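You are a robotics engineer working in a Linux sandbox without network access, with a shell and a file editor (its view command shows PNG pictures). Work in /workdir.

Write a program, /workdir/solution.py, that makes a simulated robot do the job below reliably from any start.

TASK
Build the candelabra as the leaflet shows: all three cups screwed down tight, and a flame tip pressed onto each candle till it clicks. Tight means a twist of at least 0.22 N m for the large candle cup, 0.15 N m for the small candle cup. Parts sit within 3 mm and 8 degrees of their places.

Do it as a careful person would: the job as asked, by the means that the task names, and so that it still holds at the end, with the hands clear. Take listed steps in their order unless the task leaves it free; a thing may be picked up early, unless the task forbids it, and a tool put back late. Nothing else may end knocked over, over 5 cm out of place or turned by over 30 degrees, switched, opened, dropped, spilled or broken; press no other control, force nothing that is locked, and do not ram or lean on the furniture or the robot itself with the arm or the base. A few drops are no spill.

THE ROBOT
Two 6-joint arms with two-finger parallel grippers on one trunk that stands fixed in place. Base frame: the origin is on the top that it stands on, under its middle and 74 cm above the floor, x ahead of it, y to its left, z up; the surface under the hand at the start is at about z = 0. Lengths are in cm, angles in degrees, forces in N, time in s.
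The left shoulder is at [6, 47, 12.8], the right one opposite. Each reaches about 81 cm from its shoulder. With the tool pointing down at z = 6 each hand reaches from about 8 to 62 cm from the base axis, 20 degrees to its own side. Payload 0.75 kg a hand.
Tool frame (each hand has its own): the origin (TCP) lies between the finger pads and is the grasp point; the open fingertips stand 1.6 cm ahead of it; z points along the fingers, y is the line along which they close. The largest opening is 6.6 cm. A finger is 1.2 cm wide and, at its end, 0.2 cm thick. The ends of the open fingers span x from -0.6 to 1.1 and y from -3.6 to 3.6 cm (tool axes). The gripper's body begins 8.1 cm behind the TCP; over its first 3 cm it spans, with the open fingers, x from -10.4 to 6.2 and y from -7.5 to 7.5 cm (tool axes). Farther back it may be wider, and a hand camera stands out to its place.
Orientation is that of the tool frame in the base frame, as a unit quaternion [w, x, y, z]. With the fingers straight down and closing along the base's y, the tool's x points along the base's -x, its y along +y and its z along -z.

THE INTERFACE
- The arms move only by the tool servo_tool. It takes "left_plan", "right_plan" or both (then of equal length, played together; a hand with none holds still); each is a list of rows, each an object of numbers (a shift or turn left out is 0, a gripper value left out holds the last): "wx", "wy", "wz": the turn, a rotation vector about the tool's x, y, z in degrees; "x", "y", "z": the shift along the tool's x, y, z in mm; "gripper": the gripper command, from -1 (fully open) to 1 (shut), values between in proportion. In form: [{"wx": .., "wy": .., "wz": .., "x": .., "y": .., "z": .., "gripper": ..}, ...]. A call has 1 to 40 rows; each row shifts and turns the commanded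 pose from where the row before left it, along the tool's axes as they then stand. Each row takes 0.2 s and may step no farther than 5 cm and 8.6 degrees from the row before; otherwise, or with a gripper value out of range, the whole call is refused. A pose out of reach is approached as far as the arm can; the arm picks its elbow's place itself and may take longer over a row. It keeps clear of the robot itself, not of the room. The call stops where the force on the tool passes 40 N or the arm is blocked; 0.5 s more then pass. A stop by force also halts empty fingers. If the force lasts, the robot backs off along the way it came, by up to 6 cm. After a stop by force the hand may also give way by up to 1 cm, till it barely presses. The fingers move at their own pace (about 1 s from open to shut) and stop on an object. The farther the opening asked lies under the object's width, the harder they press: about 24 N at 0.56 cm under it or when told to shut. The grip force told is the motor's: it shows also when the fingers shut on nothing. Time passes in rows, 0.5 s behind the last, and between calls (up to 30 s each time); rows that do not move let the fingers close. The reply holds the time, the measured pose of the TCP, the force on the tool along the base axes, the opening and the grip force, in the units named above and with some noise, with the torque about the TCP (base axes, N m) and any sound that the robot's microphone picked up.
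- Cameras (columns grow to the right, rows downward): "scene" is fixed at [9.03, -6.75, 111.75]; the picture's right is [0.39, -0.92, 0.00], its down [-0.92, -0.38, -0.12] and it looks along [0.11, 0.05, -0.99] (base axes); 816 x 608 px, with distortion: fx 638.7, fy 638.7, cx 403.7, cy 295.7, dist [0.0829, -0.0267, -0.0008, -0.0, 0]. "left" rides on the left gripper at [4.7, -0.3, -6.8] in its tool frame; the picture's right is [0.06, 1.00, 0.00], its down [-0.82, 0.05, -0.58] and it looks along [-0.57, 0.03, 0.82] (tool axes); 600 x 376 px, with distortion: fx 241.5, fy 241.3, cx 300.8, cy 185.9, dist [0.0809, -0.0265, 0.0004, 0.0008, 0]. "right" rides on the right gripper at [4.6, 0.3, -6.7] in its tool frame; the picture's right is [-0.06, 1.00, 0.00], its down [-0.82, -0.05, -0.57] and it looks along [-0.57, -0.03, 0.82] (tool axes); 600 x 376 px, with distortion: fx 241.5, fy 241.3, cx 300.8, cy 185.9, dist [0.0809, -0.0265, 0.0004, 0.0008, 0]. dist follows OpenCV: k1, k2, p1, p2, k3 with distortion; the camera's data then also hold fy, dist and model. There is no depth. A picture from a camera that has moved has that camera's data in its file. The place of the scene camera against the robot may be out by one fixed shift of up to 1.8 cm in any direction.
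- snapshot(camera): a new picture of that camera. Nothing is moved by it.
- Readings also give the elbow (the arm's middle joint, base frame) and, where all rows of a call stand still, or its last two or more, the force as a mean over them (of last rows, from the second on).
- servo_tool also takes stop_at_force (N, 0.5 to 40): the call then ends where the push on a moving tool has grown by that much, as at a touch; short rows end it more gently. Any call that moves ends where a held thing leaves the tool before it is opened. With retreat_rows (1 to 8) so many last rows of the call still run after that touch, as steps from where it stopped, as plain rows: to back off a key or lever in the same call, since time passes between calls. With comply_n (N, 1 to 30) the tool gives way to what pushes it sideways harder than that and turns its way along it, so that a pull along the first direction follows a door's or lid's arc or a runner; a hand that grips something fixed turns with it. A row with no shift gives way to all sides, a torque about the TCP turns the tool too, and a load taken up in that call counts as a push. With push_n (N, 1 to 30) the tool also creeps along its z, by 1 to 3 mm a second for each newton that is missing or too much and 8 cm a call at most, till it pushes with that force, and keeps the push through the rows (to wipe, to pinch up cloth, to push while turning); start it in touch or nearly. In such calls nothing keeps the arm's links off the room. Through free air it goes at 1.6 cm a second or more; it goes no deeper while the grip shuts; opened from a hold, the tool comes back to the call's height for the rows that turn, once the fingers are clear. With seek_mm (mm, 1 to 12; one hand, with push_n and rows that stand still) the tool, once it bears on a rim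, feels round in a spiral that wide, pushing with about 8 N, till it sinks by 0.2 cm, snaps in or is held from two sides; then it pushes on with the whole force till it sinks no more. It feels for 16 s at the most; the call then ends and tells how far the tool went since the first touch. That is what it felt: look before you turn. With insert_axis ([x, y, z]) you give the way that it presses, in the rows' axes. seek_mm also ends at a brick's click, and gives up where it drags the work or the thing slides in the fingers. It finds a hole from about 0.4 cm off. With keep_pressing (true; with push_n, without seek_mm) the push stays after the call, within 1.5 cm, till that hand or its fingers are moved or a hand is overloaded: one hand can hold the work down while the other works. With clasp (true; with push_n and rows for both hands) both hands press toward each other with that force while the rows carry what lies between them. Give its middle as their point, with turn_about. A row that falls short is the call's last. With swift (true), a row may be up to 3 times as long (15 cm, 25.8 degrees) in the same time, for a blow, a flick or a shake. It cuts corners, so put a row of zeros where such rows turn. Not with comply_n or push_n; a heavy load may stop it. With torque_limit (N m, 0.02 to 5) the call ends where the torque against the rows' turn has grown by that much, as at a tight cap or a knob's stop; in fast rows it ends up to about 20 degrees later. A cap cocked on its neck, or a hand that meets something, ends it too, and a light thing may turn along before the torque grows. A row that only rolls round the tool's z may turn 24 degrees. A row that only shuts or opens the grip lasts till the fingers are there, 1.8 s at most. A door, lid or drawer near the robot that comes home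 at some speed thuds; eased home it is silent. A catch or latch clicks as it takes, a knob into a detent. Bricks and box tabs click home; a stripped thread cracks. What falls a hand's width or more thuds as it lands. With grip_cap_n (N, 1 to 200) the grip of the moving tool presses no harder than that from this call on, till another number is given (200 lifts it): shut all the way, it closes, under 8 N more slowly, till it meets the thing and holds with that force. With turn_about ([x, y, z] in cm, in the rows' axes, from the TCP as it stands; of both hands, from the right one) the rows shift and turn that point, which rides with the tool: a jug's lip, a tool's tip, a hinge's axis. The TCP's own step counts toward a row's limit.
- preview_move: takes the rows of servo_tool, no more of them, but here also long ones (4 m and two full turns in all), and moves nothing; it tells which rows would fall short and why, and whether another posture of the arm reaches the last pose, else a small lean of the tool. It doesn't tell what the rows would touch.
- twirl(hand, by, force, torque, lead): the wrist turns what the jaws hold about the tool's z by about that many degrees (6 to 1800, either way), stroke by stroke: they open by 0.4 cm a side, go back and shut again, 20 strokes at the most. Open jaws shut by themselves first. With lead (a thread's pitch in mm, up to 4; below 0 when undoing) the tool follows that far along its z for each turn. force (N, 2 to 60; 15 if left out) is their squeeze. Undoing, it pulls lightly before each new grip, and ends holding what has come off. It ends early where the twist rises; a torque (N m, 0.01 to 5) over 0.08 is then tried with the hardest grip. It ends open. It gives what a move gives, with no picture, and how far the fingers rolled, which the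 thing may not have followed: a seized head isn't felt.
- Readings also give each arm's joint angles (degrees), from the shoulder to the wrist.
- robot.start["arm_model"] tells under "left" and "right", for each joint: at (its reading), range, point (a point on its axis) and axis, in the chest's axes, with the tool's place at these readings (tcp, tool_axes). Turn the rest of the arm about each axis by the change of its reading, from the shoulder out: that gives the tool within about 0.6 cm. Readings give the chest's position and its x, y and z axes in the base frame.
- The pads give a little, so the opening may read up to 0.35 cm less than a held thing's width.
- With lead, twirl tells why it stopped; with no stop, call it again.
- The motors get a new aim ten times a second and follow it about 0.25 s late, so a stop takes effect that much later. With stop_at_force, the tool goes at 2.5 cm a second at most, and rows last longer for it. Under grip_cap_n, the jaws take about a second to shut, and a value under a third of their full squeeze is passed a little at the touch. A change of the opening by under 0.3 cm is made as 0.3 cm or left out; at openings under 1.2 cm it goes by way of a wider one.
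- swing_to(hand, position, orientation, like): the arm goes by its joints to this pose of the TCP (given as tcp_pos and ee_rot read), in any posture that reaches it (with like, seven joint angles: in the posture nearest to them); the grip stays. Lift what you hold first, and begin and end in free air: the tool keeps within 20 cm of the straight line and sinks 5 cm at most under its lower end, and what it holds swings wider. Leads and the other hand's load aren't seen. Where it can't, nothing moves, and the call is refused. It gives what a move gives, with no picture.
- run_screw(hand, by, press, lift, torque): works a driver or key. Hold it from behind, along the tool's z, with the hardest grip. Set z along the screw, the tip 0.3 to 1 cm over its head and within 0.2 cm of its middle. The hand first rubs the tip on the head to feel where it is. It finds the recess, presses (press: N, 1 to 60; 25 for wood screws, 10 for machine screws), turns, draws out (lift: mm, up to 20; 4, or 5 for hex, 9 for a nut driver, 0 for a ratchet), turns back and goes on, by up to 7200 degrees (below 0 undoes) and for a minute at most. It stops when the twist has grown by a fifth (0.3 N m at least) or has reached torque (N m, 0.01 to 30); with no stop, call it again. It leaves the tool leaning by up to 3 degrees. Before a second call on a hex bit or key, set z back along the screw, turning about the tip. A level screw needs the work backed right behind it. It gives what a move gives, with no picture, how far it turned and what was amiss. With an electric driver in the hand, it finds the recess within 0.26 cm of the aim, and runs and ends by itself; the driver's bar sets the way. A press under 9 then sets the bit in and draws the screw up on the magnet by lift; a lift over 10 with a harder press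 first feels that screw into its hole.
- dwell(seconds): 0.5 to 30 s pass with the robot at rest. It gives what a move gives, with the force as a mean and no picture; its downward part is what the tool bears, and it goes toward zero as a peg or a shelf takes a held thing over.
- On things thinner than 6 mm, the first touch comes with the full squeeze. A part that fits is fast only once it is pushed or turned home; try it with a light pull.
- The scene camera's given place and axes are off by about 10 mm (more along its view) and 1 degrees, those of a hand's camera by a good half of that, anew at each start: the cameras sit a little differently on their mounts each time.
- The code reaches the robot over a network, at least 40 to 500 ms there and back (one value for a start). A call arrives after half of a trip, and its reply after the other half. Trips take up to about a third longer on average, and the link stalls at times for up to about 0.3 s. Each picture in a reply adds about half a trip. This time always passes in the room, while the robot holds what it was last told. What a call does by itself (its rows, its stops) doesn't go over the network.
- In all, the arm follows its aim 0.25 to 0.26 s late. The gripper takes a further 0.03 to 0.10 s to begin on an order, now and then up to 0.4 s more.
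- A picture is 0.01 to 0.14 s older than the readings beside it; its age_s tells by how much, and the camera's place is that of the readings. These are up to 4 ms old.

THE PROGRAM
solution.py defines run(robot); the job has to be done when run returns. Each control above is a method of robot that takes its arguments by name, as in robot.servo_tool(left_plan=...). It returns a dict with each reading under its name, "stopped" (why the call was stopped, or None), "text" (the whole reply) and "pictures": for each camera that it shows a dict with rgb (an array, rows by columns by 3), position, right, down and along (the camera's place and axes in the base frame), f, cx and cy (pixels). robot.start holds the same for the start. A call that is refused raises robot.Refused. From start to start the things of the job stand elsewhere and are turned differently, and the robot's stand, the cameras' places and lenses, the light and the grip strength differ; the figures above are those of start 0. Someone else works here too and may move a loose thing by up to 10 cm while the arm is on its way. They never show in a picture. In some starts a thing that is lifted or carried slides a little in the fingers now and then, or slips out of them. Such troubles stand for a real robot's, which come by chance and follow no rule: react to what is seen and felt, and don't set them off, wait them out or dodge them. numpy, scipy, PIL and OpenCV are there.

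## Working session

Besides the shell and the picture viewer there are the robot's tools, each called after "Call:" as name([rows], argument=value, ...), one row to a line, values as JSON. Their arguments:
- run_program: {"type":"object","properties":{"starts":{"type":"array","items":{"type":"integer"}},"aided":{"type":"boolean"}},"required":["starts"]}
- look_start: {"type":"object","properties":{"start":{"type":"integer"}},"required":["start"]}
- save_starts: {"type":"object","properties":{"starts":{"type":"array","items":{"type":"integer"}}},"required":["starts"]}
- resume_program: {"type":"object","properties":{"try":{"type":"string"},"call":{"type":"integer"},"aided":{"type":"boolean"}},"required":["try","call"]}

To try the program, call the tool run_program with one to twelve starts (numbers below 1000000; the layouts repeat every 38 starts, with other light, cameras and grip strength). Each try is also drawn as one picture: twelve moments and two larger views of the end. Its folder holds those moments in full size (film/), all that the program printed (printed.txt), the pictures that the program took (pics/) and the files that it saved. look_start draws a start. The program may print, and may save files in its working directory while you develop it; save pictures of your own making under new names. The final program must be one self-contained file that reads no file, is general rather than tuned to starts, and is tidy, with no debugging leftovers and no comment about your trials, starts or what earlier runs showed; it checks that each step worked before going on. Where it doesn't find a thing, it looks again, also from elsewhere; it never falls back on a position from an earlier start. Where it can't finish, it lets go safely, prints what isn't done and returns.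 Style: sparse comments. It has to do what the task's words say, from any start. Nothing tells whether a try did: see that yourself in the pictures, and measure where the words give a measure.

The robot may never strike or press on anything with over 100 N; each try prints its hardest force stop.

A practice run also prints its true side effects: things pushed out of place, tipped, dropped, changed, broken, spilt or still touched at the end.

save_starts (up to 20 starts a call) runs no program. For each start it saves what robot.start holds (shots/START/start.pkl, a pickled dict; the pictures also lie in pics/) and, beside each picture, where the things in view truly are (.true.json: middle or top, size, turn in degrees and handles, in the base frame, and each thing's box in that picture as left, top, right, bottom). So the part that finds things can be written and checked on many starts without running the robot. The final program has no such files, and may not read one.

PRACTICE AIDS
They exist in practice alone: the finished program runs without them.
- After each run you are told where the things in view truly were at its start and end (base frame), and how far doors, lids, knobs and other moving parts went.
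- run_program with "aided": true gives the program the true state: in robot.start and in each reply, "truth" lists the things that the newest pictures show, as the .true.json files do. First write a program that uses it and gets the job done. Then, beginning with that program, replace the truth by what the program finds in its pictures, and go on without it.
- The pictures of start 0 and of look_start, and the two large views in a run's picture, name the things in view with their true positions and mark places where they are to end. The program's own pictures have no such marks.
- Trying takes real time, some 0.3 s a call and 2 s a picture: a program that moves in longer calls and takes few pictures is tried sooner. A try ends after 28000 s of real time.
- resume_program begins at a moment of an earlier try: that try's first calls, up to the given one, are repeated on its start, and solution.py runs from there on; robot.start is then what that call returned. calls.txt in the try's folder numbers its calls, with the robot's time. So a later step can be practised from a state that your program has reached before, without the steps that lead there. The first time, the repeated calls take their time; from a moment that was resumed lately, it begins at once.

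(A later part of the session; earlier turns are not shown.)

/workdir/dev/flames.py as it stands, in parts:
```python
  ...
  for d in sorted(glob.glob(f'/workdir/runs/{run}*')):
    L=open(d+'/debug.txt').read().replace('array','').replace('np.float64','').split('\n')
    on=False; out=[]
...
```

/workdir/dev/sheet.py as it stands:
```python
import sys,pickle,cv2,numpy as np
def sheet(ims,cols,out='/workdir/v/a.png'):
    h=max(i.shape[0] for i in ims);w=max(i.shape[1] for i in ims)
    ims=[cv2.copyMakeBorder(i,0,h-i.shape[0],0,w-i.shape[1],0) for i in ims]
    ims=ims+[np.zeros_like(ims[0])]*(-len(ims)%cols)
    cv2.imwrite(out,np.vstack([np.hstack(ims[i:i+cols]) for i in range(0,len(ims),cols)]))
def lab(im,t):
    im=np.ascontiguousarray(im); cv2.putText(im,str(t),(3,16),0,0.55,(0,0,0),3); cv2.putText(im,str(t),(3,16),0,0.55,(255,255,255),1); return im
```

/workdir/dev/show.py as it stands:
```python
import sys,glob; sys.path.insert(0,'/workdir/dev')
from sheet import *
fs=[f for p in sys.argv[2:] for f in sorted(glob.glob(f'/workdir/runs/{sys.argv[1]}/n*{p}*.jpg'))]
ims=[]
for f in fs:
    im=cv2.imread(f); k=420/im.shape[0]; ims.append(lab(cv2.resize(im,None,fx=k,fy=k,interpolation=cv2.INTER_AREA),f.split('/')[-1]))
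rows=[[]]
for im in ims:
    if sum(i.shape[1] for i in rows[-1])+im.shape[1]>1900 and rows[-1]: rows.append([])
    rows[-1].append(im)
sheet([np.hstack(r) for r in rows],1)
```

Call:
run_program(starts=[127,191,152,208,147,157], aided=true)

```text
start 127: the program ran to its end; ended at 2224 s after 1599 calls; force stops 0; side effects: none; picture: runs/055_start127/film.png
truly, at the start (base frame, cm): candelabra foot middle [37.6, -14.3, 9.9], turned -80.0 degrees; vase column middle [15.8, -18.5, 2.4], turned -69.0 degrees; column bead middle [22.4, -13.6, 1.0], turned 4.0 degrees; arm hub middle [23.9, 28.6, 1.4], turned 101.0 degrees; upper column middle [30.5, -54.3, 2.8], turned -161.0 degrees; large drip pan middle [36.7, -37.5, 2.6], turned -90.0 degrees; candle arm middle [50.5, -0.2, 0.7], turned 128.0 degrees; small drip pan middle [36.7, -46.0, 2.6], turned -90.0 degrees; candle arm middle [35.4, -4.0, 0.7], turned 1.0 degrees; small drip pan middle [36.7, -29.0, 2.6], turned -90.0 degrees; battery candle middle [11.6, -6.5, 3.4], turned 6.0 degrees; battery candle middle [26.7, -38.3, 3.4], turned 155.0 degrees; battery candle middle [18.6, -26.9, 3.4], turned 107.0 degrees; large candle cup middle [16.8, -5.5, 1.7], turned -145.0 degrees; small candle cup middle [55.0, -34.5, 1.7], turned 29.0 degrees; small candle cup middle [27.2, -19.6, 1.7], turned -61.0 degrees
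truly, at the end (base frame, cm): candelabra foot middle [22.8, -10.7, 9.9], turned -45.0 degrees; vase column middle [22.8, -10.7, 5.4], turned 49.0 degrees; column bead middle [22.8, -10.7, 8.8], turned -86.0 degrees; arm hub middle [22.7, -10.7, 11.2], turned -173.0 degrees; upper column middle [22.8, -10.8, 15.4], turned 133.0 degrees; large drip pan middle [22.8, -10.8, 18.7], turned 158.0 degrees; candle arm middle [27.8, -10.1, 13.5], turned 7.0 degrees; small drip pan middle [14.8, -11.6, 15.8], turned 32.0 degrees; candle arm middle [17.7, -11.3, 13.5], turned -173.0 degrees; small drip pan middle [30.7, -9.8, 15.8], turned -171.0 degrees; battery candle middle [22.8, -10.7, 23.6], turned 44.0 degrees; battery candle middle [14.6, -11.7, 20.7], turned 117.0 degrees; battery candle middle [30.8, -9.7, 20.7], turned 81.0 degrees; large candle cup middle [22.8, -10.7, 20.3], turned 62.0 degrees; small candle cup middle [14.7, -11.6, 17.4], turned -84.0 degrees; small candle cup middle [30.8, -9.7, 17.4], turned -174.0 degrees
Trouble: the right hand lost its load.
The candelabra is built.

start 191: the program ran to its end; ended at 2374 s after 1632 calls; force stops 0; side effects: none; picture: runs/055_start191/film.png
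truly, at the start (base frame, cm): candelabra foot middle [20.3, 17.1, 9.9], turned -38.0 degrees; vase column middle [34.8, 6.8, 2.4], turned 163.0 degrees; column bead middle [37.4, -5.3, 1.0], turned 92.0 degrees; arm hub middle [26.3, 30.7, 1.4], turned -95.0 degrees; upper column middle [28.1, -6.1, 2.8], turned 28.0 degrees; large drip pan middle [33.5, -27.4, 2.6], turned -99.0 degrees; candle arm middle [47.7, 21.1, 0.7], turned -92.0 degrees; small drip pan middle [32.2, -35.8, 2.6], turned -99.0 degrees; candle arm middle [31.4, 38.8, 0.7], turned -126.0 degrees; small drip pan middle [34.9, -19.0, 2.6], turned -99.0 degrees; battery candle middle [20.8, -45.3, 3.4], turned -49.0 degrees; battery candle middle [18.9, -4.0, 3.4], turned 133.0 degrees; battery candle middle [43.8, -9.8, 3.4], turned -94.0 degrees; large candle cup middle [18.6, 34.3, 1.7], turned -178.0 degrees; small candle cup middle [16.4, -36.4, 1.7], turned -132.0 degrees; small candle cup middle [40.1, -48.6, 1.7], turned 87.0 degrees
truly, at the end (base frame, cm): candelabra foot middle [22.6, 8.0, 9.9], turned -42.0 degrees; vase column middle [22.6, 8.0, 5.4], turned 173.0 degrees; arm hub middle [22.6, 8.0, 11.2], turned -172.0 degrees; upper column middle [22.6, 8.0, 15.4], turned -75.0 degrees; large drip pan middle [22.6, 8.0, 18.7], turned -13.0 degrees; candle arm middle [17.6, 7.3, 13.5], turned -172.0 degrees; small drip pan middle [14.7, 6.8, 15.8], turned -33.0 degrees; candle arm middle [27.7, 8.7, 13.5], turned 8.0 degrees; small drip pan middle [30.5, 9.1, 15.8], turned 40.0 degrees; battery candle middle [30.7, 9.2, 20.7], turned -130.0 degrees; battery candle middle [22.6, 8.0, 23.6], turned 69.0 degrees; battery candle middle [14.6, 6.8, 20.7], turned 33.0 degrees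; large candle cup middle [22.6, 8.0, 20.3], turned 32.0 degrees; small candle cup middle [14.6, 6.8, 17.4], turned 132.0 degrees; small candle cup middle [30.6, 9.1, 17.4], turned -39.0 degrees; flame tip middle [14.5, 6.9, 25.0], turned -129.0 degrees
Trouble: the bead is not where it was.
Trouble: the hub is not yet home.
The candelabra is built.

start 152: the program ran to its end; ended at 2907 s after 1681 calls; force stops 0; side effects: none; picture: runs/055_start152/film.png
truly, at the start (base frame, cm): candelabra foot middle [37.0, -4.0, 9.9], turned -66.0 degrees; vase column middle [18.1, -0.8, 2.4], turned -39.0 degrees; column bead middle [27.0, -16.4, 1.0], turned 101.0 degrees; arm hub middle [56.7, 20.8, 1.4], turned -80.0 degrees; upper column middle [24.4, -38.9, 2.8], turned -108.0 degrees; large drip pan middle [34.4, -29.2, 2.6], turned -91.0 degrees; candle arm middle [48.7, 13.9, 0.7], turned -94.0 degrees; small drip pan middle [34.2, -37.7, 2.6], turned -91.0 degrees; candle arm middle [19.9, 35.9, 0.7], turned 65.0 degrees; small drip pan middle [34.5, -20.7, 2.6], turned -91.0 degrees; battery candle middle [49.2, -39.3, 3.4], turned 47.0 degrees; battery candle middle [40.4, -51.0, 3.4], turned -83.0 degrees; battery candle middle [27.3, -22.8, 3.4], turned 81.0 degrees; large candle cup middle [34.4, 39.2, 1.7], turned -61.0 degrees; small candle cup middle [23.2, -8.4, 1.7], turned 72.0 degrees; small candle cup middle [47.3, -49.4, 1.7], turned -144.0 degrees
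truly, at the end (base frame, cm): candelabra foot middle [22.8, -10.2, 9.9], turned 29.0 degrees; vase column middle [22.8, -10.2, 5.4], turned -64.0 degrees; column bead middle [22.8, -10.2, 8.8], turned -129.0 degrees; arm hub middle [22.9, -10.2, 11.2], turned 7.0 degrees; upper column middle [22.9, -10.3, 15.4], turned 172.0 degrees; large drip pan middle [22.8, -10.3, 18.7], turned -61.0 degrees; candle arm middle [17.8, -10.8, 13.5], turned -173.0 degrees; small drip pan middle [14.9, -11.2, 15.8], turned -53.0 degrees; candle arm middle [27.9, -9.5, 13.5], turned 7.0 degrees; small drip pan middle [30.9, -9.2, 15.8], turned -129.0 degrees; battery candle middle [14.8, -11.2, 20.7], turned -35.0 degrees; battery candle middle [30.9, -9.2, 20.7], turned -134.0 degrees; battery candle middle [22.8, -10.2, 23.6], turned 108.0 degrees; large candle cup middle [22.8, -10.2, 20.3], turned 145.0 degrees; small candle cup middle [30.9, -9.2, 17.4], turned 127.0 degrees; small candle cup middle [14.8, -11.2, 17.4], turned -21.0 degrees
Trouble: the hub is not where it was.
Trouble: the upper column slipped in the fingers.
Trouble: the upper column slipped in the fingers.
Trouble: the upper column slipped in the fingers.
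Trouble: the upper column slipped in the fingers.
Trouble: the upper column is not where it was.
Trouble: the right hand lost its load.
The candelabra is built.

start 208: the program ran to its end; ended at 2630 s after 1724 calls; force stops 0; side effects: none; picture: runs/055_start208/film.png
truly, at the start (base frame, cm): candelabra foot middle [28.2, -1.6, 9.9], turned 121.0 degrees; vase column middle [46.0, 10.9, 2.4], turned 178.0 degrees; column bead middle [10.2, -11.8, 1.0], turned -161.0 degrees; arm hub middle [23.5, 30.1, 1.4], turned 133.0 degrees; upper column middle [52.5, -32.0, 2.8], turned 100.0 degrees; large drip pan middle [35.1, -26.0, 2.6], turned -90.0 degrees; candle arm middle [10.2, 28.3, 0.7], turned -51.0 degrees; small drip pan middle [35.1, -34.5, 2.6], turned -90.0 degrees; candle arm middle [35.8, 15.7, 2.7], turned 150.0 degrees; small drip pan middle [35.1, -17.5, 2.6], turned -90.0 degrees; battery candle middle [39.0, -44.3, 3.4], turned -51.0 degrees; battery candle middle [49.5, -38.3, 3.4], turned -158.0 degrees; battery candle middle [14.3, -27.3, 3.4], turned 142.0 degrees; large candle cup middle [17.1, 12.6, 1.7], turned -109.0 degrees; small candle cup middle [18.1, -19.3, 1.7], turned -80.0 degrees; small candle cup middle [21.5, -45.1, 1.7], turned 165.0 degrees
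truly, at the end (base frame, cm): candelabra foot middle [24.6, -8.8, 9.9], turned 122.0 degrees; vase column middle [24.7, -8.8, 5.4], turned -97.0 degrees; column bead middle [24.6, -8.8, 8.8], turned -32.0 degrees; arm hub middle [24.7, -8.8, 11.2], turned 8.0 degrees; large drip pan middle [24.7, -8.9, 18.7], turned 46.0 degrees; candle arm middle [19.7, -9.5, 13.5], turned -172.0 degrees; small drip pan middle [16.7, -9.9, 15.8], turned 39.0 degrees; candle arm middle [29.7, -8.0, 13.5], turned 8.0 degrees; small drip pan middle [32.7, -7.6, 15.8], turned -114.0 degrees; battery candle middle [32.8, -7.6, 20.7], turned -106.0 degrees; battery candle middle [16.6, -9.9, 20.7], turned 110.0 degrees; battery candle middle [24.6, -8.8, 23.6], turned 44.0 degrees; large candle cup middle [24.6, -8.8, 20.3], turned -6.0 degrees; small candle cup middle [16.7, -10.0, 17.4], turned 98.0 degrees; small candle cup middle [32.7, -7.6, 17.4], turned 142.0 degrees; flame tip middle [16.5, -9.9, 25.0], turned -9.0 degrees
Trouble: the right hand lost its load.
Trouble: the small pan is not where it was.
Trouble: the fingers do not get round the small cup.
Trouble: the fingers do not get round the small cup.
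The candelabra is built.

start 147: the program ran to its end; ended at 2466 s after 1593 calls; force stops 0; side effects: none; picture: runs/055_start147/film.png
truly, at the start (base frame, cm): candelabra foot middle [39.2, 0.5, 9.9], turned 174.0 degrees; vase column middle [9.0, 18.6, 2.4], turned 156.0 degrees; column bead middle [14.6, -16.9, 1.0], turned -79.0 degrees; arm hub middle [22.0, 16.0, 1.4], turned -20.0 degrees; upper column middle [16.8, -4.4, 2.8], turned 95.0 degrees; large drip pan middle [30.2, -21.1, 2.6], turned -96.0 degrees; candle arm middle [47.7, 28.8, 0.7], turned 122.0 degrees; small drip pan middle [29.2, -29.5, 2.6], turned -96.0 degrees; candle arm middle [34.7, 39.6, 1.5], turned 132.0 degrees; small drip pan middle [31.1, -12.6, 2.6], turned -96.0 degrees; battery candle middle [26.7, -2.8, 3.4], turned -111.0 degrees; battery candle middle [42.9, -13.0, 3.4], turned -127.0 degrees; battery candle middle [42.6, -44.1, 3.4], turned 10.0 degrees; large candle cup middle [24.5, 25.9, 1.7], turned 61.0 degrees; small candle cup middle [50.1, -30.0, 1.7], turned -134.0 degrees; small candle cup middle [33.7, -46.6, 1.7], turned 158.0 degrees
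truly, at the end (base frame, cm): candelabra foot middle [23.5, 10.9, 9.9], turned -171.0 degrees; vase column middle [23.5, 10.8, 5.4], turned -23.0 degrees; arm hub middle [23.4, 10.9, 11.2], turned 12.0 degrees; upper column middle [23.5, 10.9, 15.4], turned 119.0 degrees; large drip pan middle [23.5, 10.8, 18.7], turned 3.0 degrees; candle arm middle [28.4, 11.9, 13.5], turned 12.0 degrees; small drip pan middle [15.5, 9.2, 15.8], turned -7.0 degrees; candle arm middle [18.4, 9.9, 13.5], turned -168.0 degrees; small drip pan middle [31.3, 12.5, 15.8], turned 7.0 degrees; battery candle middle [15.4, 9.3, 20.7], turned 169.0 degrees; battery candle middle [23.5, 10.9, 23.6], turned -1.0 degrees; battery candle middle [31.4, 12.5, 20.7], turned -157.0 degrees; large candle cup middle [23.5, 10.9, 20.3], turned -167.0 degrees; small candle cup middle [15.5, 9.3, 17.4], turned -149.0 degrees; small candle cup middle [31.4, 12.5, 17.4], turned -69.0 degrees; flame tip middle [15.4, 9.3, 25.0], turned 4.0 degrees
Trouble: the vase is not where it was.
The candelabra is built.

start 157: the program ran to its end; ended at 2387 s after 1654 calls; force stops 0; side effects: none; picture: runs/055_start157/film.png
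truly, at the start (base frame, cm): candelabra foot middle [42.9, -9.4, 9.9], turned 63.0 degrees; vase column middle [26.6, 30.5, 2.4], turned -127.0 degrees; column bead middle [33.2, -23.4, 1.0], turned 71.0 degrees; arm hub middle [13.1, -17.0, 1.4], turned -178.0 degrees; upper column middle [13.2, -34.7, 2.8], turned 34.0 degrees; large drip pan middle [32.2, -40.8, 2.6], turned -85.0 degrees; candle arm middle [22.4, 7.4, 0.7], turned 14.0 degrees; small drip pan middle [32.9, -49.3, 2.6], turned -85.0 degrees; candle arm middle [42.6, 32.8, 0.7], turned 174.0 degrees; small drip pan middle [31.5, -32.3, 2.6], turned -85.0 degrees; battery candle middle [45.7, -46.6, 3.4], turned 109.0 degrees; battery candle middle [24.5, -36.4, 3.4], turned -21.0 degrees; battery candle middle [30.6, -11.5, 3.4], turned 36.0 degrees; large candle cup middle [11.8, 9.1, 1.7], turned 137.0 degrees; small candle cup middle [17.0, -9.2, 1.7], turned 67.0 degrees; small candle cup middle [46.2, -39.3, 1.7], turned -2.0 degrees
truly, at the end (base frame, cm): candelabra foot middle [20.1, 9.1, 9.9], turned 95.0 degrees; vase column middle [20.1, 9.0, 5.4], turned 50.0 degrees; arm hub middle [20.1, 9.0, 11.2], turned -165.0 degrees; upper column middle [20.1, 9.0, 15.4], turned -162.0 degrees; large drip pan middle [20.1, 9.1, 18.7], turned -118.0 degrees; candle arm middle [15.1, 7.7, 13.5], turned -165.0 degrees; small drip pan middle [12.2, 6.9, 15.8], turned -72.0 degrees; candle arm middle [25.0, 10.3, 13.5], turned 15.0 degrees; small drip pan middle [27.8, 11.1, 15.8], turned 137.0 degrees; battery candle middle [20.1, 9.1, 23.6], turned 48.0 degrees; battery candle middle [27.9, 11.1, 20.7], turned 132.0 degrees; battery candle middle [12.2, 6.9, 20.7], turned -37.0 degrees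; large candle cup middle [20.1, 9.1, 20.3], turned 17.0 degrees; small candle cup middle [12.2, 6.9, 17.4], turned -33.0 degrees; small candle cup middle [27.9, 11.1, 17.4], turned -152.0 degrees; flame tip middle [12.1, 6.9, 25.0], turned -58.0 degrees
Trouble: the arm is not yet home.
Trouble: the small cup is not where it was.
The candelabra is built.
```

```bash
cd /workdir; for s in 127 191 152 208 147 157; do echo == $s; awk '/CHECKPOINT 15/{on=1} on' runs/055_start$s/debug.txt | grep -a "INJECT\|entered\|SOUND\|CONFIRM\|TROUBLE\|PLAN" | sed 's/array//g; s/np.float64//g' | awk '{ if ($2=="PLAN") printf "\n%s tilt %s: ", $1, $0 ~ /left/ ? "L" : "R"; else if ($2=="entered") printf "E%s ", $3; else if ($2=="CONFIRM") {match($0,/flame [0-9.]+ \[[^]]*\]/); printf "CONF %s", substr($0,RSTART+6,RLENGTH-6)} else printf "%s %s %s ", $2,$3,$4 }'; echo; grep -a "CHECKPOINT survey\|CHECKPOINT 17" runs/055_start$s/debug.txt; done
```

```text
== 127

#1402 tilt L: E0.01 SOUND heard snap E0.7 CONF 0.69 [-0.   -0.02  0.04 -0.1  -0.18 -0.  ]
#1466 tilt L: INJECT 5 [-0.72 E-0.12 SOUND heard snap E0.63 CONF 0.57 [ 0.    0.02 -0.07 -0.46 -0.64 -0.  ]
#1534 tilt L: INJECT 9 [-0.7 E-0.07 SOUND heard snap E0.52 CONF 0.46 [-0.    0.02  0.17 -0.53 -0.2   0.  ]
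#50 CHECKPOINT survey cpu 68.88 t 113.2 21:15 MB 259
#1534 CHECKPOINT 17 cpu 190.87 t 2123.3 21:55 MB 259
== 191

#1436 tilt L: E0.03 SOUND heard snap E0.61 CONF 0.88 [ 0.01 -0.02  0.01 -0.39  0.01 -0.  ]
#1502 tilt L: INJECT 5 [-0.97 E-0.0 SOUND heard snap E0.62 CONF 0.69 [ 0.02 -0.01  0.04 -0.28 -1.07 -0.  ]
#1566 tilt L: INJECT 9 [-0.97 E-0.05 SOUND heard snap E0.38 CONF 0.75 [-0.   -0.02  0.   -0.32 -0.09 -0.  ]
#50 CHECKPOINT survey cpu 68.41 t 115.9 21:15 MB 259
#1566 CHECKPOINT 17 cpu 191.49 t 2270.3 21:56 MB 259
== 152

#1486 tilt L: E0.24 SOUND heard snap E0.86 CONF 0.73 [-0.02 -0.   -0.06 -0.16  0.06 -0.  ]
#1554 tilt L: INJECT -5 [0. E-0.15 SOUND heard snap E0.63 CONF 0.81 [ 0.02 -0.01 -0.03  0.28  0.17 -0.  ]
#1619 tilt L: INJECT -9 [0. E-0.11 SOUND heard snap E0.52 CONF 0.71 [ 0.01  0.01  0.05 -0.06 -0.22  0.  ]
#50 CHECKPOINT survey cpu 63.9 t 130.0 21:15 MB 259
#1619 CHECKPOINT 17 cpu 204.84 t 2795.2 22:02 MB 259
== 208

#1529 tilt L: E0.02 SOUND heard snap E0.69 CONF 0.69 [-0.01 -0.01  0.03  0.24  0.52 -0.  ]
#1597 tilt L: INJECT -5 [0. E-0.04 SOUND heard snap E0.52 CONF 0.75 [ 0.   -0.01 -0.11  1.02  0.25 -0.  ]
#1662 tilt L: INJECT -9 [0. E-0.16 SOUND heard snap E0.5 CONF 0.7 [-0.01  0.01  0.07 -0.03 -0.01 -0.  ]
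#50 CHECKPOINT survey cpu 69.67 t 114.8 21:16 MB 259
#1662 CHECKPOINT 17 cpu 295.16 t 2534.9 21:59 MB 295
== 147

#1392 tilt L: E0.06 SOUND heard snap E0.66 CONF 0.84 [-0.01  0.    0.09 -0.05  0.56 -0.  ]
#1459 tilt L: INJECT 5 [-0.97 E0.05 SOUND heard snap E0.65 CONF 0.76 [ 0.01 -0.    0.08 -0.1  -1.    0.  ]
#1527 tilt L: INJECT 9 [-0.97 E0.05 SOUND heard snap E0.56 CONF 0.6 [ 0.02 -0.01 -0.03 -0.06  0.47 -0.  ]
#50 CHECKPOINT survey cpu 65.03 t 121.4 21:15 MB 259
#1527 CHECKPOINT 17 cpu 197.85 t 2356.2 21:55 MB 259
== 157

#1452 tilt L: E0.26 SOUND heard snap E0.9 CONF 0.81 [ 0.   -0.01  0.09 -0.28  0.53 -0.  ]
#1521 tilt L: INJECT 5 [0. E0.1 SOUND heard snap E0.72 CONF 0.75 [ 0.01 -0.   -0.02  0.02 -0.66 -0.  ]
#1587 tilt L: INJECT 9 [0. E0.07 SOUND heard snap E0.58 CONF 0.49 [-0.02 -0.01  0.17  0.73 -0.61  0.  ]
#50 CHECKPOINT survey cpu 61.6 t 113.1 21:15 MB 259
#1587 CHECKPOINT 17 cpu 194.33 t 2290.7 21:56 MB 259
```

```bash
cd /workdir && cat dev/lg.sh; grep -a "TROUBLE" runs/055_start*/debug.txt | cut -c1-170; awk '/CHECKPOINT 3/{on=1} /CHECKPOINT 4/{on=0} on' runs/055_start152/debug.txt | grep -av " c \|gauge\|review" | sed 's/array//g; s/np.float64//g' | tr -s ' ' | cut -c1-230
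```

```text
#!/bin/bash
# lg.sh RUN from to [width]
awk -F'[# ]' -v a=$2 -v b=$3 '$2>=a && $2<=b' /workdir/runs/$1/debug.txt | sed -E 's/array//g; s/np.float64//g; s/ +/ /g; s/\[ /[/g; s/ \]/]/g; s/[()]//g; s/servo_tool stopped in //; s/; the commanded pose is now the measured one//' | cut -c1-${4:-220}
runs/055_start127/debug.txt:#1158 TROUBLE the right hand lost its load | play < roll < tighten < screw < fit < attempt
runs/055_start147/debug.txt:#126 TROUBLE the vase is not where it was | resight < take < fetch < bring < fit < attempt
runs/055_start152/debug.txt:#319 TROUBLE the hub is not where it was | resight < take < fetch < bring < fit < attempt
runs/055_start152/debug.txt:#417 TROUBLE the upper column slipped in the fingers | check_hold < lift < fetch < bring < fit < attempt
runs/055_start152/debug.txt:#419 TROUBLE the upper column slipped in the fingers | check_hold < set_down < put_aside < let_go < attempt
runs/055_start152/debug.txt:#421 TROUBLE the upper column slipped in the fingers | check_hold < set_down < put_aside < let_go < attempt
runs/055_start152/debug.txt:#423 TROUBLE the upper column slipped in the fingers | check_hold < set_down < put_aside < let_go < attempt
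runs/055_start152/debug.txt:#439 TROUBLE the upper column is not where it was | resight < set_down < put_aside < let_go < attempt
runs/055_start152/debug.txt:#528 TROUBLE the right hand lost its load | play < push < creep < lift < fetch < bring < fit < attempt
runs/055_start157/debug.txt:#713 TROUBLE the arm is not yet home | fit < attempt
runs/055_start157/debug.txt:#938 TROUBLE the small cup is not where it was | resight < take < fetch < bring < fit < attempt
runs/055_start191/debug.txt:#211 TROUBLE the bead is not where it was | resight < take < fetch < bring < fit < attempt
runs/055_start191/debug.txt:#352 TROUBLE the hub is not yet home | fit < attempt
runs/055_start208/debug.txt:#874 TROUBLE the right hand lost its load | play < travel < <genexpr> < <genexpr> < go < thread < bring < fit < attempt
runs/055_start208/debug.txt:#883 TROUBLE the small pan is not where it was | resight < take < fetch < bring < fit < attempt
runs/055_start208/debug.txt:#1090 TROUBLE the fingers do not get round the small cup | take < fetch < bring < fit < attempt
runs/055_start208/debug.txt:#1112 TROUBLE the fingers do not get round the small cup | take < fetch < bring < fit < attempt
#396 CHECKPOINT 3 cpu 89.79 t 668.9 21:21 MB 259
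#396 PLAN upper column [ 24.87 -38.94 2.8 ] right upper column True cost 1.04 tilt 25.0 fall 0.0 [22.83 -9.59 12.54] [ 42. -4. 138. -22. 67. 147.] [ 65. -4. 110. 1. 50. -2.]
#399 resight upper column 0.9 [ 24.92 -39.01 2.8 ] tilt 0.09 [([24.4, -38.9, 2.8], -108.0, 0)]
#403 resight upper column 0.93 [ 24.94 -38.99 2.8 ] tilt 0.09 [([24.4, -38.9, 2.8], -108.0, 0)]
#410 reached -0.13 (([-0.03, 0.08, 0.1 ]), ([0.05, 0.02, 0.12]))
#417 hold upper column [0.2 0.19 0.21 0.2 0.2 0.2 0.17] open 2.04 [-0.69 -0.05 -0.84 -0.05 0.47 0.03]
#417 TROUBLE the upper column slipped in the fingers | check_hold < lift < fetch < bring < fit < attempt
#417 PLAN upper column [ 24.94 -38.99 2.8 ] right upper column aside cost 0.57 tilt 25.47 fall 0.0 [ 24. -40. 0.] [ 42. -10. 135. -20. 75. 144.] [ 2. -4. 141. 20. 64. -143.]
#419 hold upper column [0.28 0.19 0.22 0.18 0.18 0.15 0.23] open 2.04 [ 0.09 0.01 -0.08 0.17 -0.27 -0.08]
#419 TROUBLE the upper column slipped in the fingers | check_hold < set_down < put_aside < let_go < attempt
#419 PLAN upper column [ 24.94 -38.99 2.8 ] right upper column aside cost 0.58 tilt 25.2 fall 0.0 [ 24. -40. 0.] [ 3. -10. 138. 18. 71. -139.] [ 38. -2. 139. -18. 66. 156.]
#421 hold upper column [0.19 0.17 0.17 0.18 0.19 0.15 0.24] open 2.04 [ 0.16 -0.14 -0.27 0.49 9.4 -0.24]
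#421 TROUBLE the upper column slipped in the fingers | check_hold < set_down < put_aside < let_go < attempt
#421 PLAN upper column [ 24.94 -38.99 2.8 ] right upper column aside cost 0.69 tilt 34.6 fall 0.0 [ 24. -40. 0.] [ 38. -7. 137. -16. 73. 154.] [ -1. 2. 139. 23. 70. -148.]
#423 hold upper column [0.26 0.24 0.25 0.26 0.24 0.28 0.25] open 2.04 [ 0.06 0.18 -0.19 -0.4 -0.66 0.27]
#423 TROUBLE the upper column slipped in the fingers | check_hold < set_down < put_aside < let_go < attempt
#423 PLAN upper column [ 24.94 -38.99 2.8 ] right upper column aside cost 0.72 tilt 33.94 fall 0.0 [ 24. -40. 0.] [ -1. -4. 137. 22. 75. -144.] [ -1. 2. 139. 24. 69. -148.]
#425 hold upper column [0.33 0.28 0.29 0.3 0.3 0.27 0.28] open 2.04 [ 0.08 -0.01 0.05 -0.39 0.49 0.26]
#439 resight upper column 0.19 [ 25.02 -39.91 2.8 ] tilt 0.02 [([25.5, -41.5, 1.1], -133.0, 90)]
#439 TROUBLE the upper column is not where it was | resight < set_down < put_aside < let_go < attempt
#446 FOUND [('upper column', ([ 25.95, -41.59, 1.16]), (88.69837927392142), [([25.5, -41.5, 1.1], -133.0, 90)])] missing []
#446 PLAN upper column [ 25.95 -41.59 1.16] right upper column True cost 5.4 tilt 65.0 fall 0.0 [22.78 -9.8 12.63] [ 41. -14. 154. -37. 45. 114.] [ 41. 25. 90. 55. 101. 60.]
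#448 resight upper column 0.7 [ 26.11 -41.51 1.16] tilt 89.87 [([25.5, -41.5, 1.1], -133.0, 90)]
#452 resight upper column 0.81 [ 26.13 -41.53 1.11] tilt 90.2 [([25.5, -41.5, 1.1], -133.0, 90)]
#459 reached -0.08 (([0.02, 0.08, 0.07]), ([ 0.16, -0.31, 0.11]))
#466 hold upper column [0.79 0.78 0.21 0.2 0.14 0.74 0.73] open 1.98 [ 0.05 0. -0.04 0.07 0.26 0.14]
#469 hold upper column [0.81 0.81 0.81 0.22 0.44 0.76 0.75] open 1.98 [ 0.03 -0. -0.03 0.02 0.3 0.05]
#475 hold upper column [0.82 0.82 0.19 0.2 0.19 0.78 0.76] open 1.98 [ 0.01 -0. -0.01 -0. 0.05 0. ]
#489 entered 0.77 [([22.5, -9.7, 21.7], 171.0, 1)] [([22.4, -9.8, 9.9], 28.0, 0)]
#500 down 0.04
#509 CONFIRM upper column 0.81 [ 0.02 0.04 0.08 -0.22 -0. 0. ] [22.67 -9.92 15.38] [([22.5, -9.8, 15.4], 171.0, 0)] [([22.4, -9.8, 9.9], 28.0, 0)]
```

```bash
cd /workdir && python3 dev/show.py 055_start152 0403 0417 0419 0425; dev/lg.sh 055_start127 1100 1215 150 | grep -v "gauge\|review" | head -70
```

```text
#1108 entered 0.6 [[30.7, -9.9, 17.9], -144.0, 1] [[22.7, -10.8, 9.9], -46.0, 0]
#1109 stroke 260.1 [0.15]
#1113 regrip [0. 0.79 -0.49] [-1.09 -0.02 -0.93]
#1115 stroke 559.1 [0.15, 0.14]
#1117 regrip [0.43 0.02 0.35] [-0.83 -0.11 0.]
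#1119 stroke 857.3 [0.15, 0.14, 0.16]
#1125 regrip [-0.06 0.28 0.44] [0.05 -0.35 -0.32]
#1127 stroke 1156.5 [0.15, 0.14, 0.16, 0.13]
#1132 regrip [0.1 -0.5 1.] [0.2 -0. -0.48]
#1135 stroke 1454.6 [0.15, 0.14, 0.16, 0.13, 0.32]
#1140 regrip [-0.58 -0.32 -1.1] [-0.01 -0.14 -0.48]
#1142 STOP row 9 right hand: the torque grew by the amount asked
#1143 f -100.6 0.28 0.3 [-173.0, 1, -45.0, 0, -173.0, 0]
#1144 f -98.8 0.5 0.3 [-175.0, 1, -45.0, 0, -173.0, 0]
#1145 f -97.1 0.42 0.3 [-175.0, 1, -45.0, 0, -173.0, 0]
#1146 f -94.5 0.22 0.3 [-171.0, 0, -45.0, 0, -173.0, 0]
#1147 f -92.4 0.2 0.3 [-173.0, 0, -45.0, 0, -173.0, 0]
#1148 f -90.7 0.21 0.3 [-172.0, 0, -45.0, 0, -173.0, 0]
#1149 f -88.2 0.21 0.3 [-172.0, 1, -45.0, 0, -173.0, 0]
#1150 f -86.6 0.28 0.3 [-173.0, 1, -45.0, 0, -173.0, 0]
#1151 f -84.9 0.44 0.3 [-173.0, 1, -45.0, 0, -173.0, 0]
#1152 f -83.1 0.52 0.3 [-173.0, 2, -45.0, 0, -173.0, 0]
#1153 f -80.6 0.21 0.3 [-170.0, 1, -45.0, 0, -173.0, 0]
#1154 f -78.3 0.15 0.3 [-171.0, 1, -45.0, 0, -173.0, 0]
#1155 f -76.6 0.32 0.3 [-171.0, 2, -45.0, 0, -173.0, 0]
#1156 f -75.0 0.41 0.3 [-171.0, 2, -45.0, 0, -173.0, 0]
#1157 f -72.4 0.07 0.3 [-169.0, 1, -45.0, 0, -173.0, 0]
#1158 STOP row 1 right hand: the held thing left the tool
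#1158 TROUBLE the right hand lost its load | play < roll < tighten < screw < fit < attempt
#1174 FOUND [] missing []
#1178 CONFIRM small cup 0.79 [-0.01 0. -0.04 -0.61 -0.07 0.] [31.64 -9.73 17.47] [[30.7, -9.9, 17.4], -173.0, 1] [[22.8, -10.9, 9.9], -45.0, 0]
#1192 reached 0.08 [0.08, 0.04, -0.08], [-0.08, 0.09, -0.04]
#1200 braced left 3.32 [-65. 29. 101. -70. 25. 133.] tilt 45.0 err [0.09 0.44 -0.65] [1.44 0.37 0.35] [-2.9, 7.3, 11.0] [[22.8, -10.9, 9.9], -45.0, 0]
#1201 STOP row 3 right hand: the torque grew by the amount asked
#1202 f -131.5 0.21 0.3 [-175.0, 1, -45.0, 0, -173.0, 0]
#1203 f -129.7 0.24 0.3 [-176.0, 1, -45.0, 0, -173.0, 0]
#1204 f -128.2 0.4 0.3 [-178.0, 1, -45.0, 0, -173.0, 0]
#1205 f -126.0 0.5 0.3 [-178.0, 1, -45.0, 0, -173.0, 0]
#1206 f -124.0 0.45 0.3 [-179.0, 1, -45.0, 0, -173.0, 0]
```

View /workdir/v/a.png

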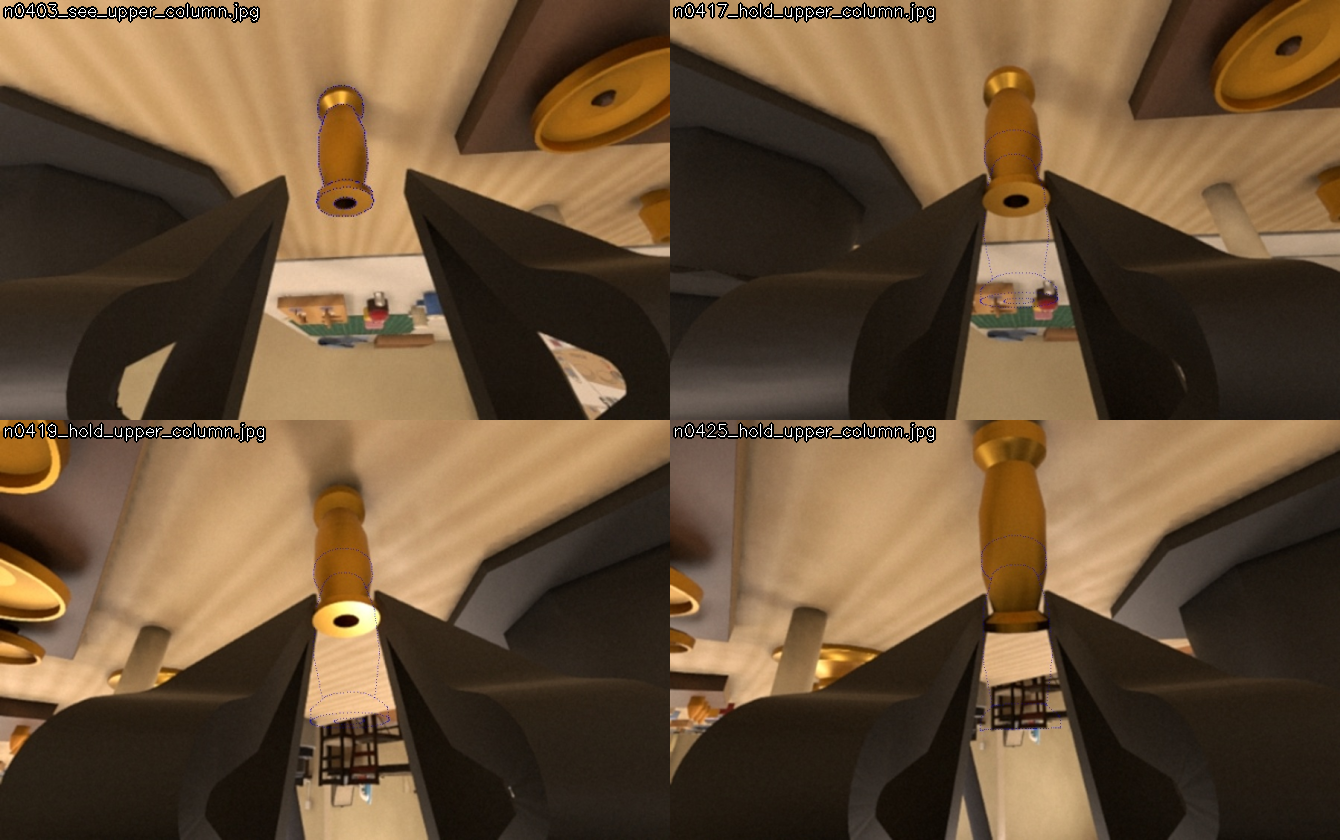

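```bash
cd /workdir && dev/lg.sh 055_start208 1070 1150 200 | grep -v "gauge\|review" | head -24; echo; dev/lg.sh 055_start157 660 760 170 | grep -v "gauge\|review\| c " | head -40; echo; dev/lg.sh 055_start191 300 400 170 | grep -v "gauge\|review\| c " | head -20
```

```text
#1077 CONFIRM small cup 0.82 [-0. 0.01 -0.03 0.02 0.63 0.] [16.25 -10.09 17.41] [[16.5, -9.8, 17.4], 96.0, 1] [[24.5, -8.8, 9.9], 121.0, 0]
#1078 CHECKPOINT 11 cpu 199.09 t 1579.9 21:39 MB 268
#1078 PLAN small cup [21.28 -45.34 1.7] right small cup True cost 7.16 tilt 0.0 fall 0.0 [32.33 -8.09 15.73] [7. -26. 156. 0. 50. 39.] [56. 23. 66. -0. 91. -114.]
#1081 resight small cup 0.82 [21.35 -45.34 1.7] tilt 0.01 [[21.5, -45.1, 1.7], 165.0, 0]
#1085 resight small cup 0.83 [21.37 -45.34 1.7] tilt 0.09 [[21.5, -45.1, 1.7], 165.0, 0]
#1090 reached 1.16 [0.06, -0.05, -1.16], [0.08, 0.11, 0.1]
#1090 TROUBLE the fingers do not get round the small cup | take < fetch < bring < fit < attempt
#1100 FOUND [] missing []
#1100 PLAN small cup [21.28 -45.33 1.7] right small cup True cost 7.84 tilt 0.0 fall 0.0 [32.36 -7.88 15.75] [7. -26. 156. 0. 50. -36.] [56. 24. 65. -0. 92. -145.]
#1103 resight small cup 0.85 [21.33 -45.31 1.7] tilt 0.02 [[21.5, -45.1, 1.7], 165.0, 0]
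#1107 resight small cup 0.81 [21.32 -45.32 1.7] tilt 0.04 [[21.5, -45.1, 1.7], 165.0, 0]
#1112 reached 1.51 [0.08, -0.13, -1.51], [-0.29, -0.1 , -0.38]
#1112 TROUBLE the fingers do not get round the small cup | take < fetch < bring < fit < attempt
#1122 FOUND [] missing ['small cup']
#1138 FOUND [] missing ['small cup']

#665 hold arm [0.69 0.7 0.28 0.35 0.35 0.66 0.64] open 1.67 [-0.11 0.01 -0.15 -0.15 -0.38 0.4]
#672 hold arm [0.67 0.67 0.35 0.3 0.46 0.63 0.6] open 1.67 [-0. -0.03 0.05 0.05 0.08 -0.12]
#678 hold arm [0.75 0.75 0.39 0.35 0.3 0.7 0.69] open 1.67 [-0.03 0. 0.03 0.04 -0.18 0.03]
#678 peg [0.11 -0.02 1.11 0.22 -0.06 0.23]
#690 hold arm [0.7 0.7 0.43 0.31 0.33 0.67 0.65] open 1.67 [-0. -0. 0.02 0.14 -0.28 -0.41]
#690 peg [-0.04 -0.11 -0.29 -0.06 0.52 -0.48]
#690 entered 0.29 [[15.0, 7.5, 15.5], -166.0, 0] [[20.0, 8.8, 9.9], 94.0, 0]
#696 hold arm [0.68 0.65 0.33 0.45 0.3 0.65 0.61] open 1.67 [-0.01 -0. 0.02 0.09 -0.89 -0.37]
#696 peg [-0.06 -0.18 -0.84 -1.38 0.3 -0.25]
#696 entered 0.84 [[15.0, 7.5, 15.0], -166.0, 1] [[20.0, 8.8, 9.9], 94.0, 0]
#699 stuck 0.46 [0.4, 3.2, 1.7]
#700 down 0.15
#709 CONFIRM arm 0.78 [-0.02 -0.02 0.26 0.28 0.81 0.39] [15.18 7.38 13.71] [[15.0, 7.5, 13.7], -166.0, 1] [[20.0, 8.8, 9.9], 94.0, 0]
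#713 CONFIRM arm 0.74 [-0.03 -0.02 0.26 -0.16 1.11 -0.81] [14.98 7.31 13.63] [[15.0, 7.5, 13.7], -166.0, 1] [[20.0, 8.8, 9.9], 94.0, 0]
#713 TROUBLE the arm is not yet home | fit < attempt
#720 FOUND [] missing []
#723 CONFIRM arm 0.84 [-0.05 0.01 0.21 0.04 0.13 -0.44] [15.29 7.39 13.81] [[15.0, 7.5, 13.7], -166.0, 1] [[20.0, 8.8, 9.9], 94.0, 0]
#724 CHECKPOINT 7 cpu 120.11 t 1017.9 21:28 MB 259
#724 PLAN arm [42.89 32.93 0.68] left arm True cost 2.38 tilt 55.0 fall 0.0 [22.03 9.15 10.35] [-1. 16. 119. -43. 57. 127.] [-46. -8. 131. -74. 28. -82.]
#727 resight arm 0.83 [42.89 32.81 0.68] tilt 89.56 [[42.6, 32.8, 0.7], 174.0, 90]
#731 resight arm 0.81 [42.87 32.85 0.69] tilt 89.53 [[42.6, 32.8, 0.7], 174.0, 90]
#738 reached -0.01 [0.08, 0.01, 0.], [0.11, 0.12, 0.1]
#745 hold arm [0.76 0.75 0.41 0.38 0.35 0.71 0.69] open 1.67 [-0.02 0.01 -0.07 -0.05 -0.31 -0.1]
#750 hold arm [0.64 0.63 0.47 0.35 0.32 0.62 0.6] open 1.67 [-0.06 0. 0.07 -0.11 0.16 -0.19]
#754 hold arm [0.73 0.72 0.72 0.5 0.4 0.68 0.65] open 1.67 [-0. -0.01 0.01 0.01 -0.22 0.04]
#754 peg [0.04 -0.02 1.02 0.8 -0.04 1.09]

#301 reached -0.08 [-0.06, -0.06, 0.05], [-0.28, 0.26, -0.18]
#308 hold hub [0.23 0.6 0.4 0.47 0.29 0.58 0.55] open 5.31 [-0.13 0.03 -0.13 -0.08 0.18 0.02]
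#311 hold hub [0.61 0.61 0.3 0.2 0.19 0.58 0.55] open 5.31 [0.01 -0. -0.01 -0.01 -0.02 0.01]
#317 hold hub [0.63 0.63 0.2 0.15 0.2 0.58 0.56] open 5.31 [-0.01 -0.01 0.01 0.1 0.01 -0.05]
#330 entered -0.04 [[22.6, 7.2, 21.1], -174.0, 2] [[22.8, 7.2, 9.9], -39.0, 0]
#331 REPLY None {'time': 473.1, 'the left tool went since the first touch': [0.13, -0.03, -5.2]}
#331 entered 5.15 [[22.8, 7.2, 15.9], -174.0, 3] [[22.8, 7.2, 9.9], -39.0, 0]
#340 down 0.08
#352 CONFIRM hub 0.8 [0.01 -0.04 0.1 0.04 0.73 -0.] [23.08 7.26 11.2] [[22.7, 7.3, 11.2], 180.0, 0] [[22.8, 7.2, 9.9], -39.0, 0]
#352 TROUBLE the hub is not yet home | fit < attempt
#360 FOUND [] missing []
#367 CONFIRM hub 0.79 [0.05 -0.04 0.1 0.28 -0.04 -0.] [22.95 7.23 11.22] [[22.7, 7.3, 11.2], 180.0, 0] [[22.8, 7.2, 9.9], -39.0, 0]
#383 reached 0.01 [0.06, 0.18, -0.12], [0.3 , -0.07, 0.28]
```

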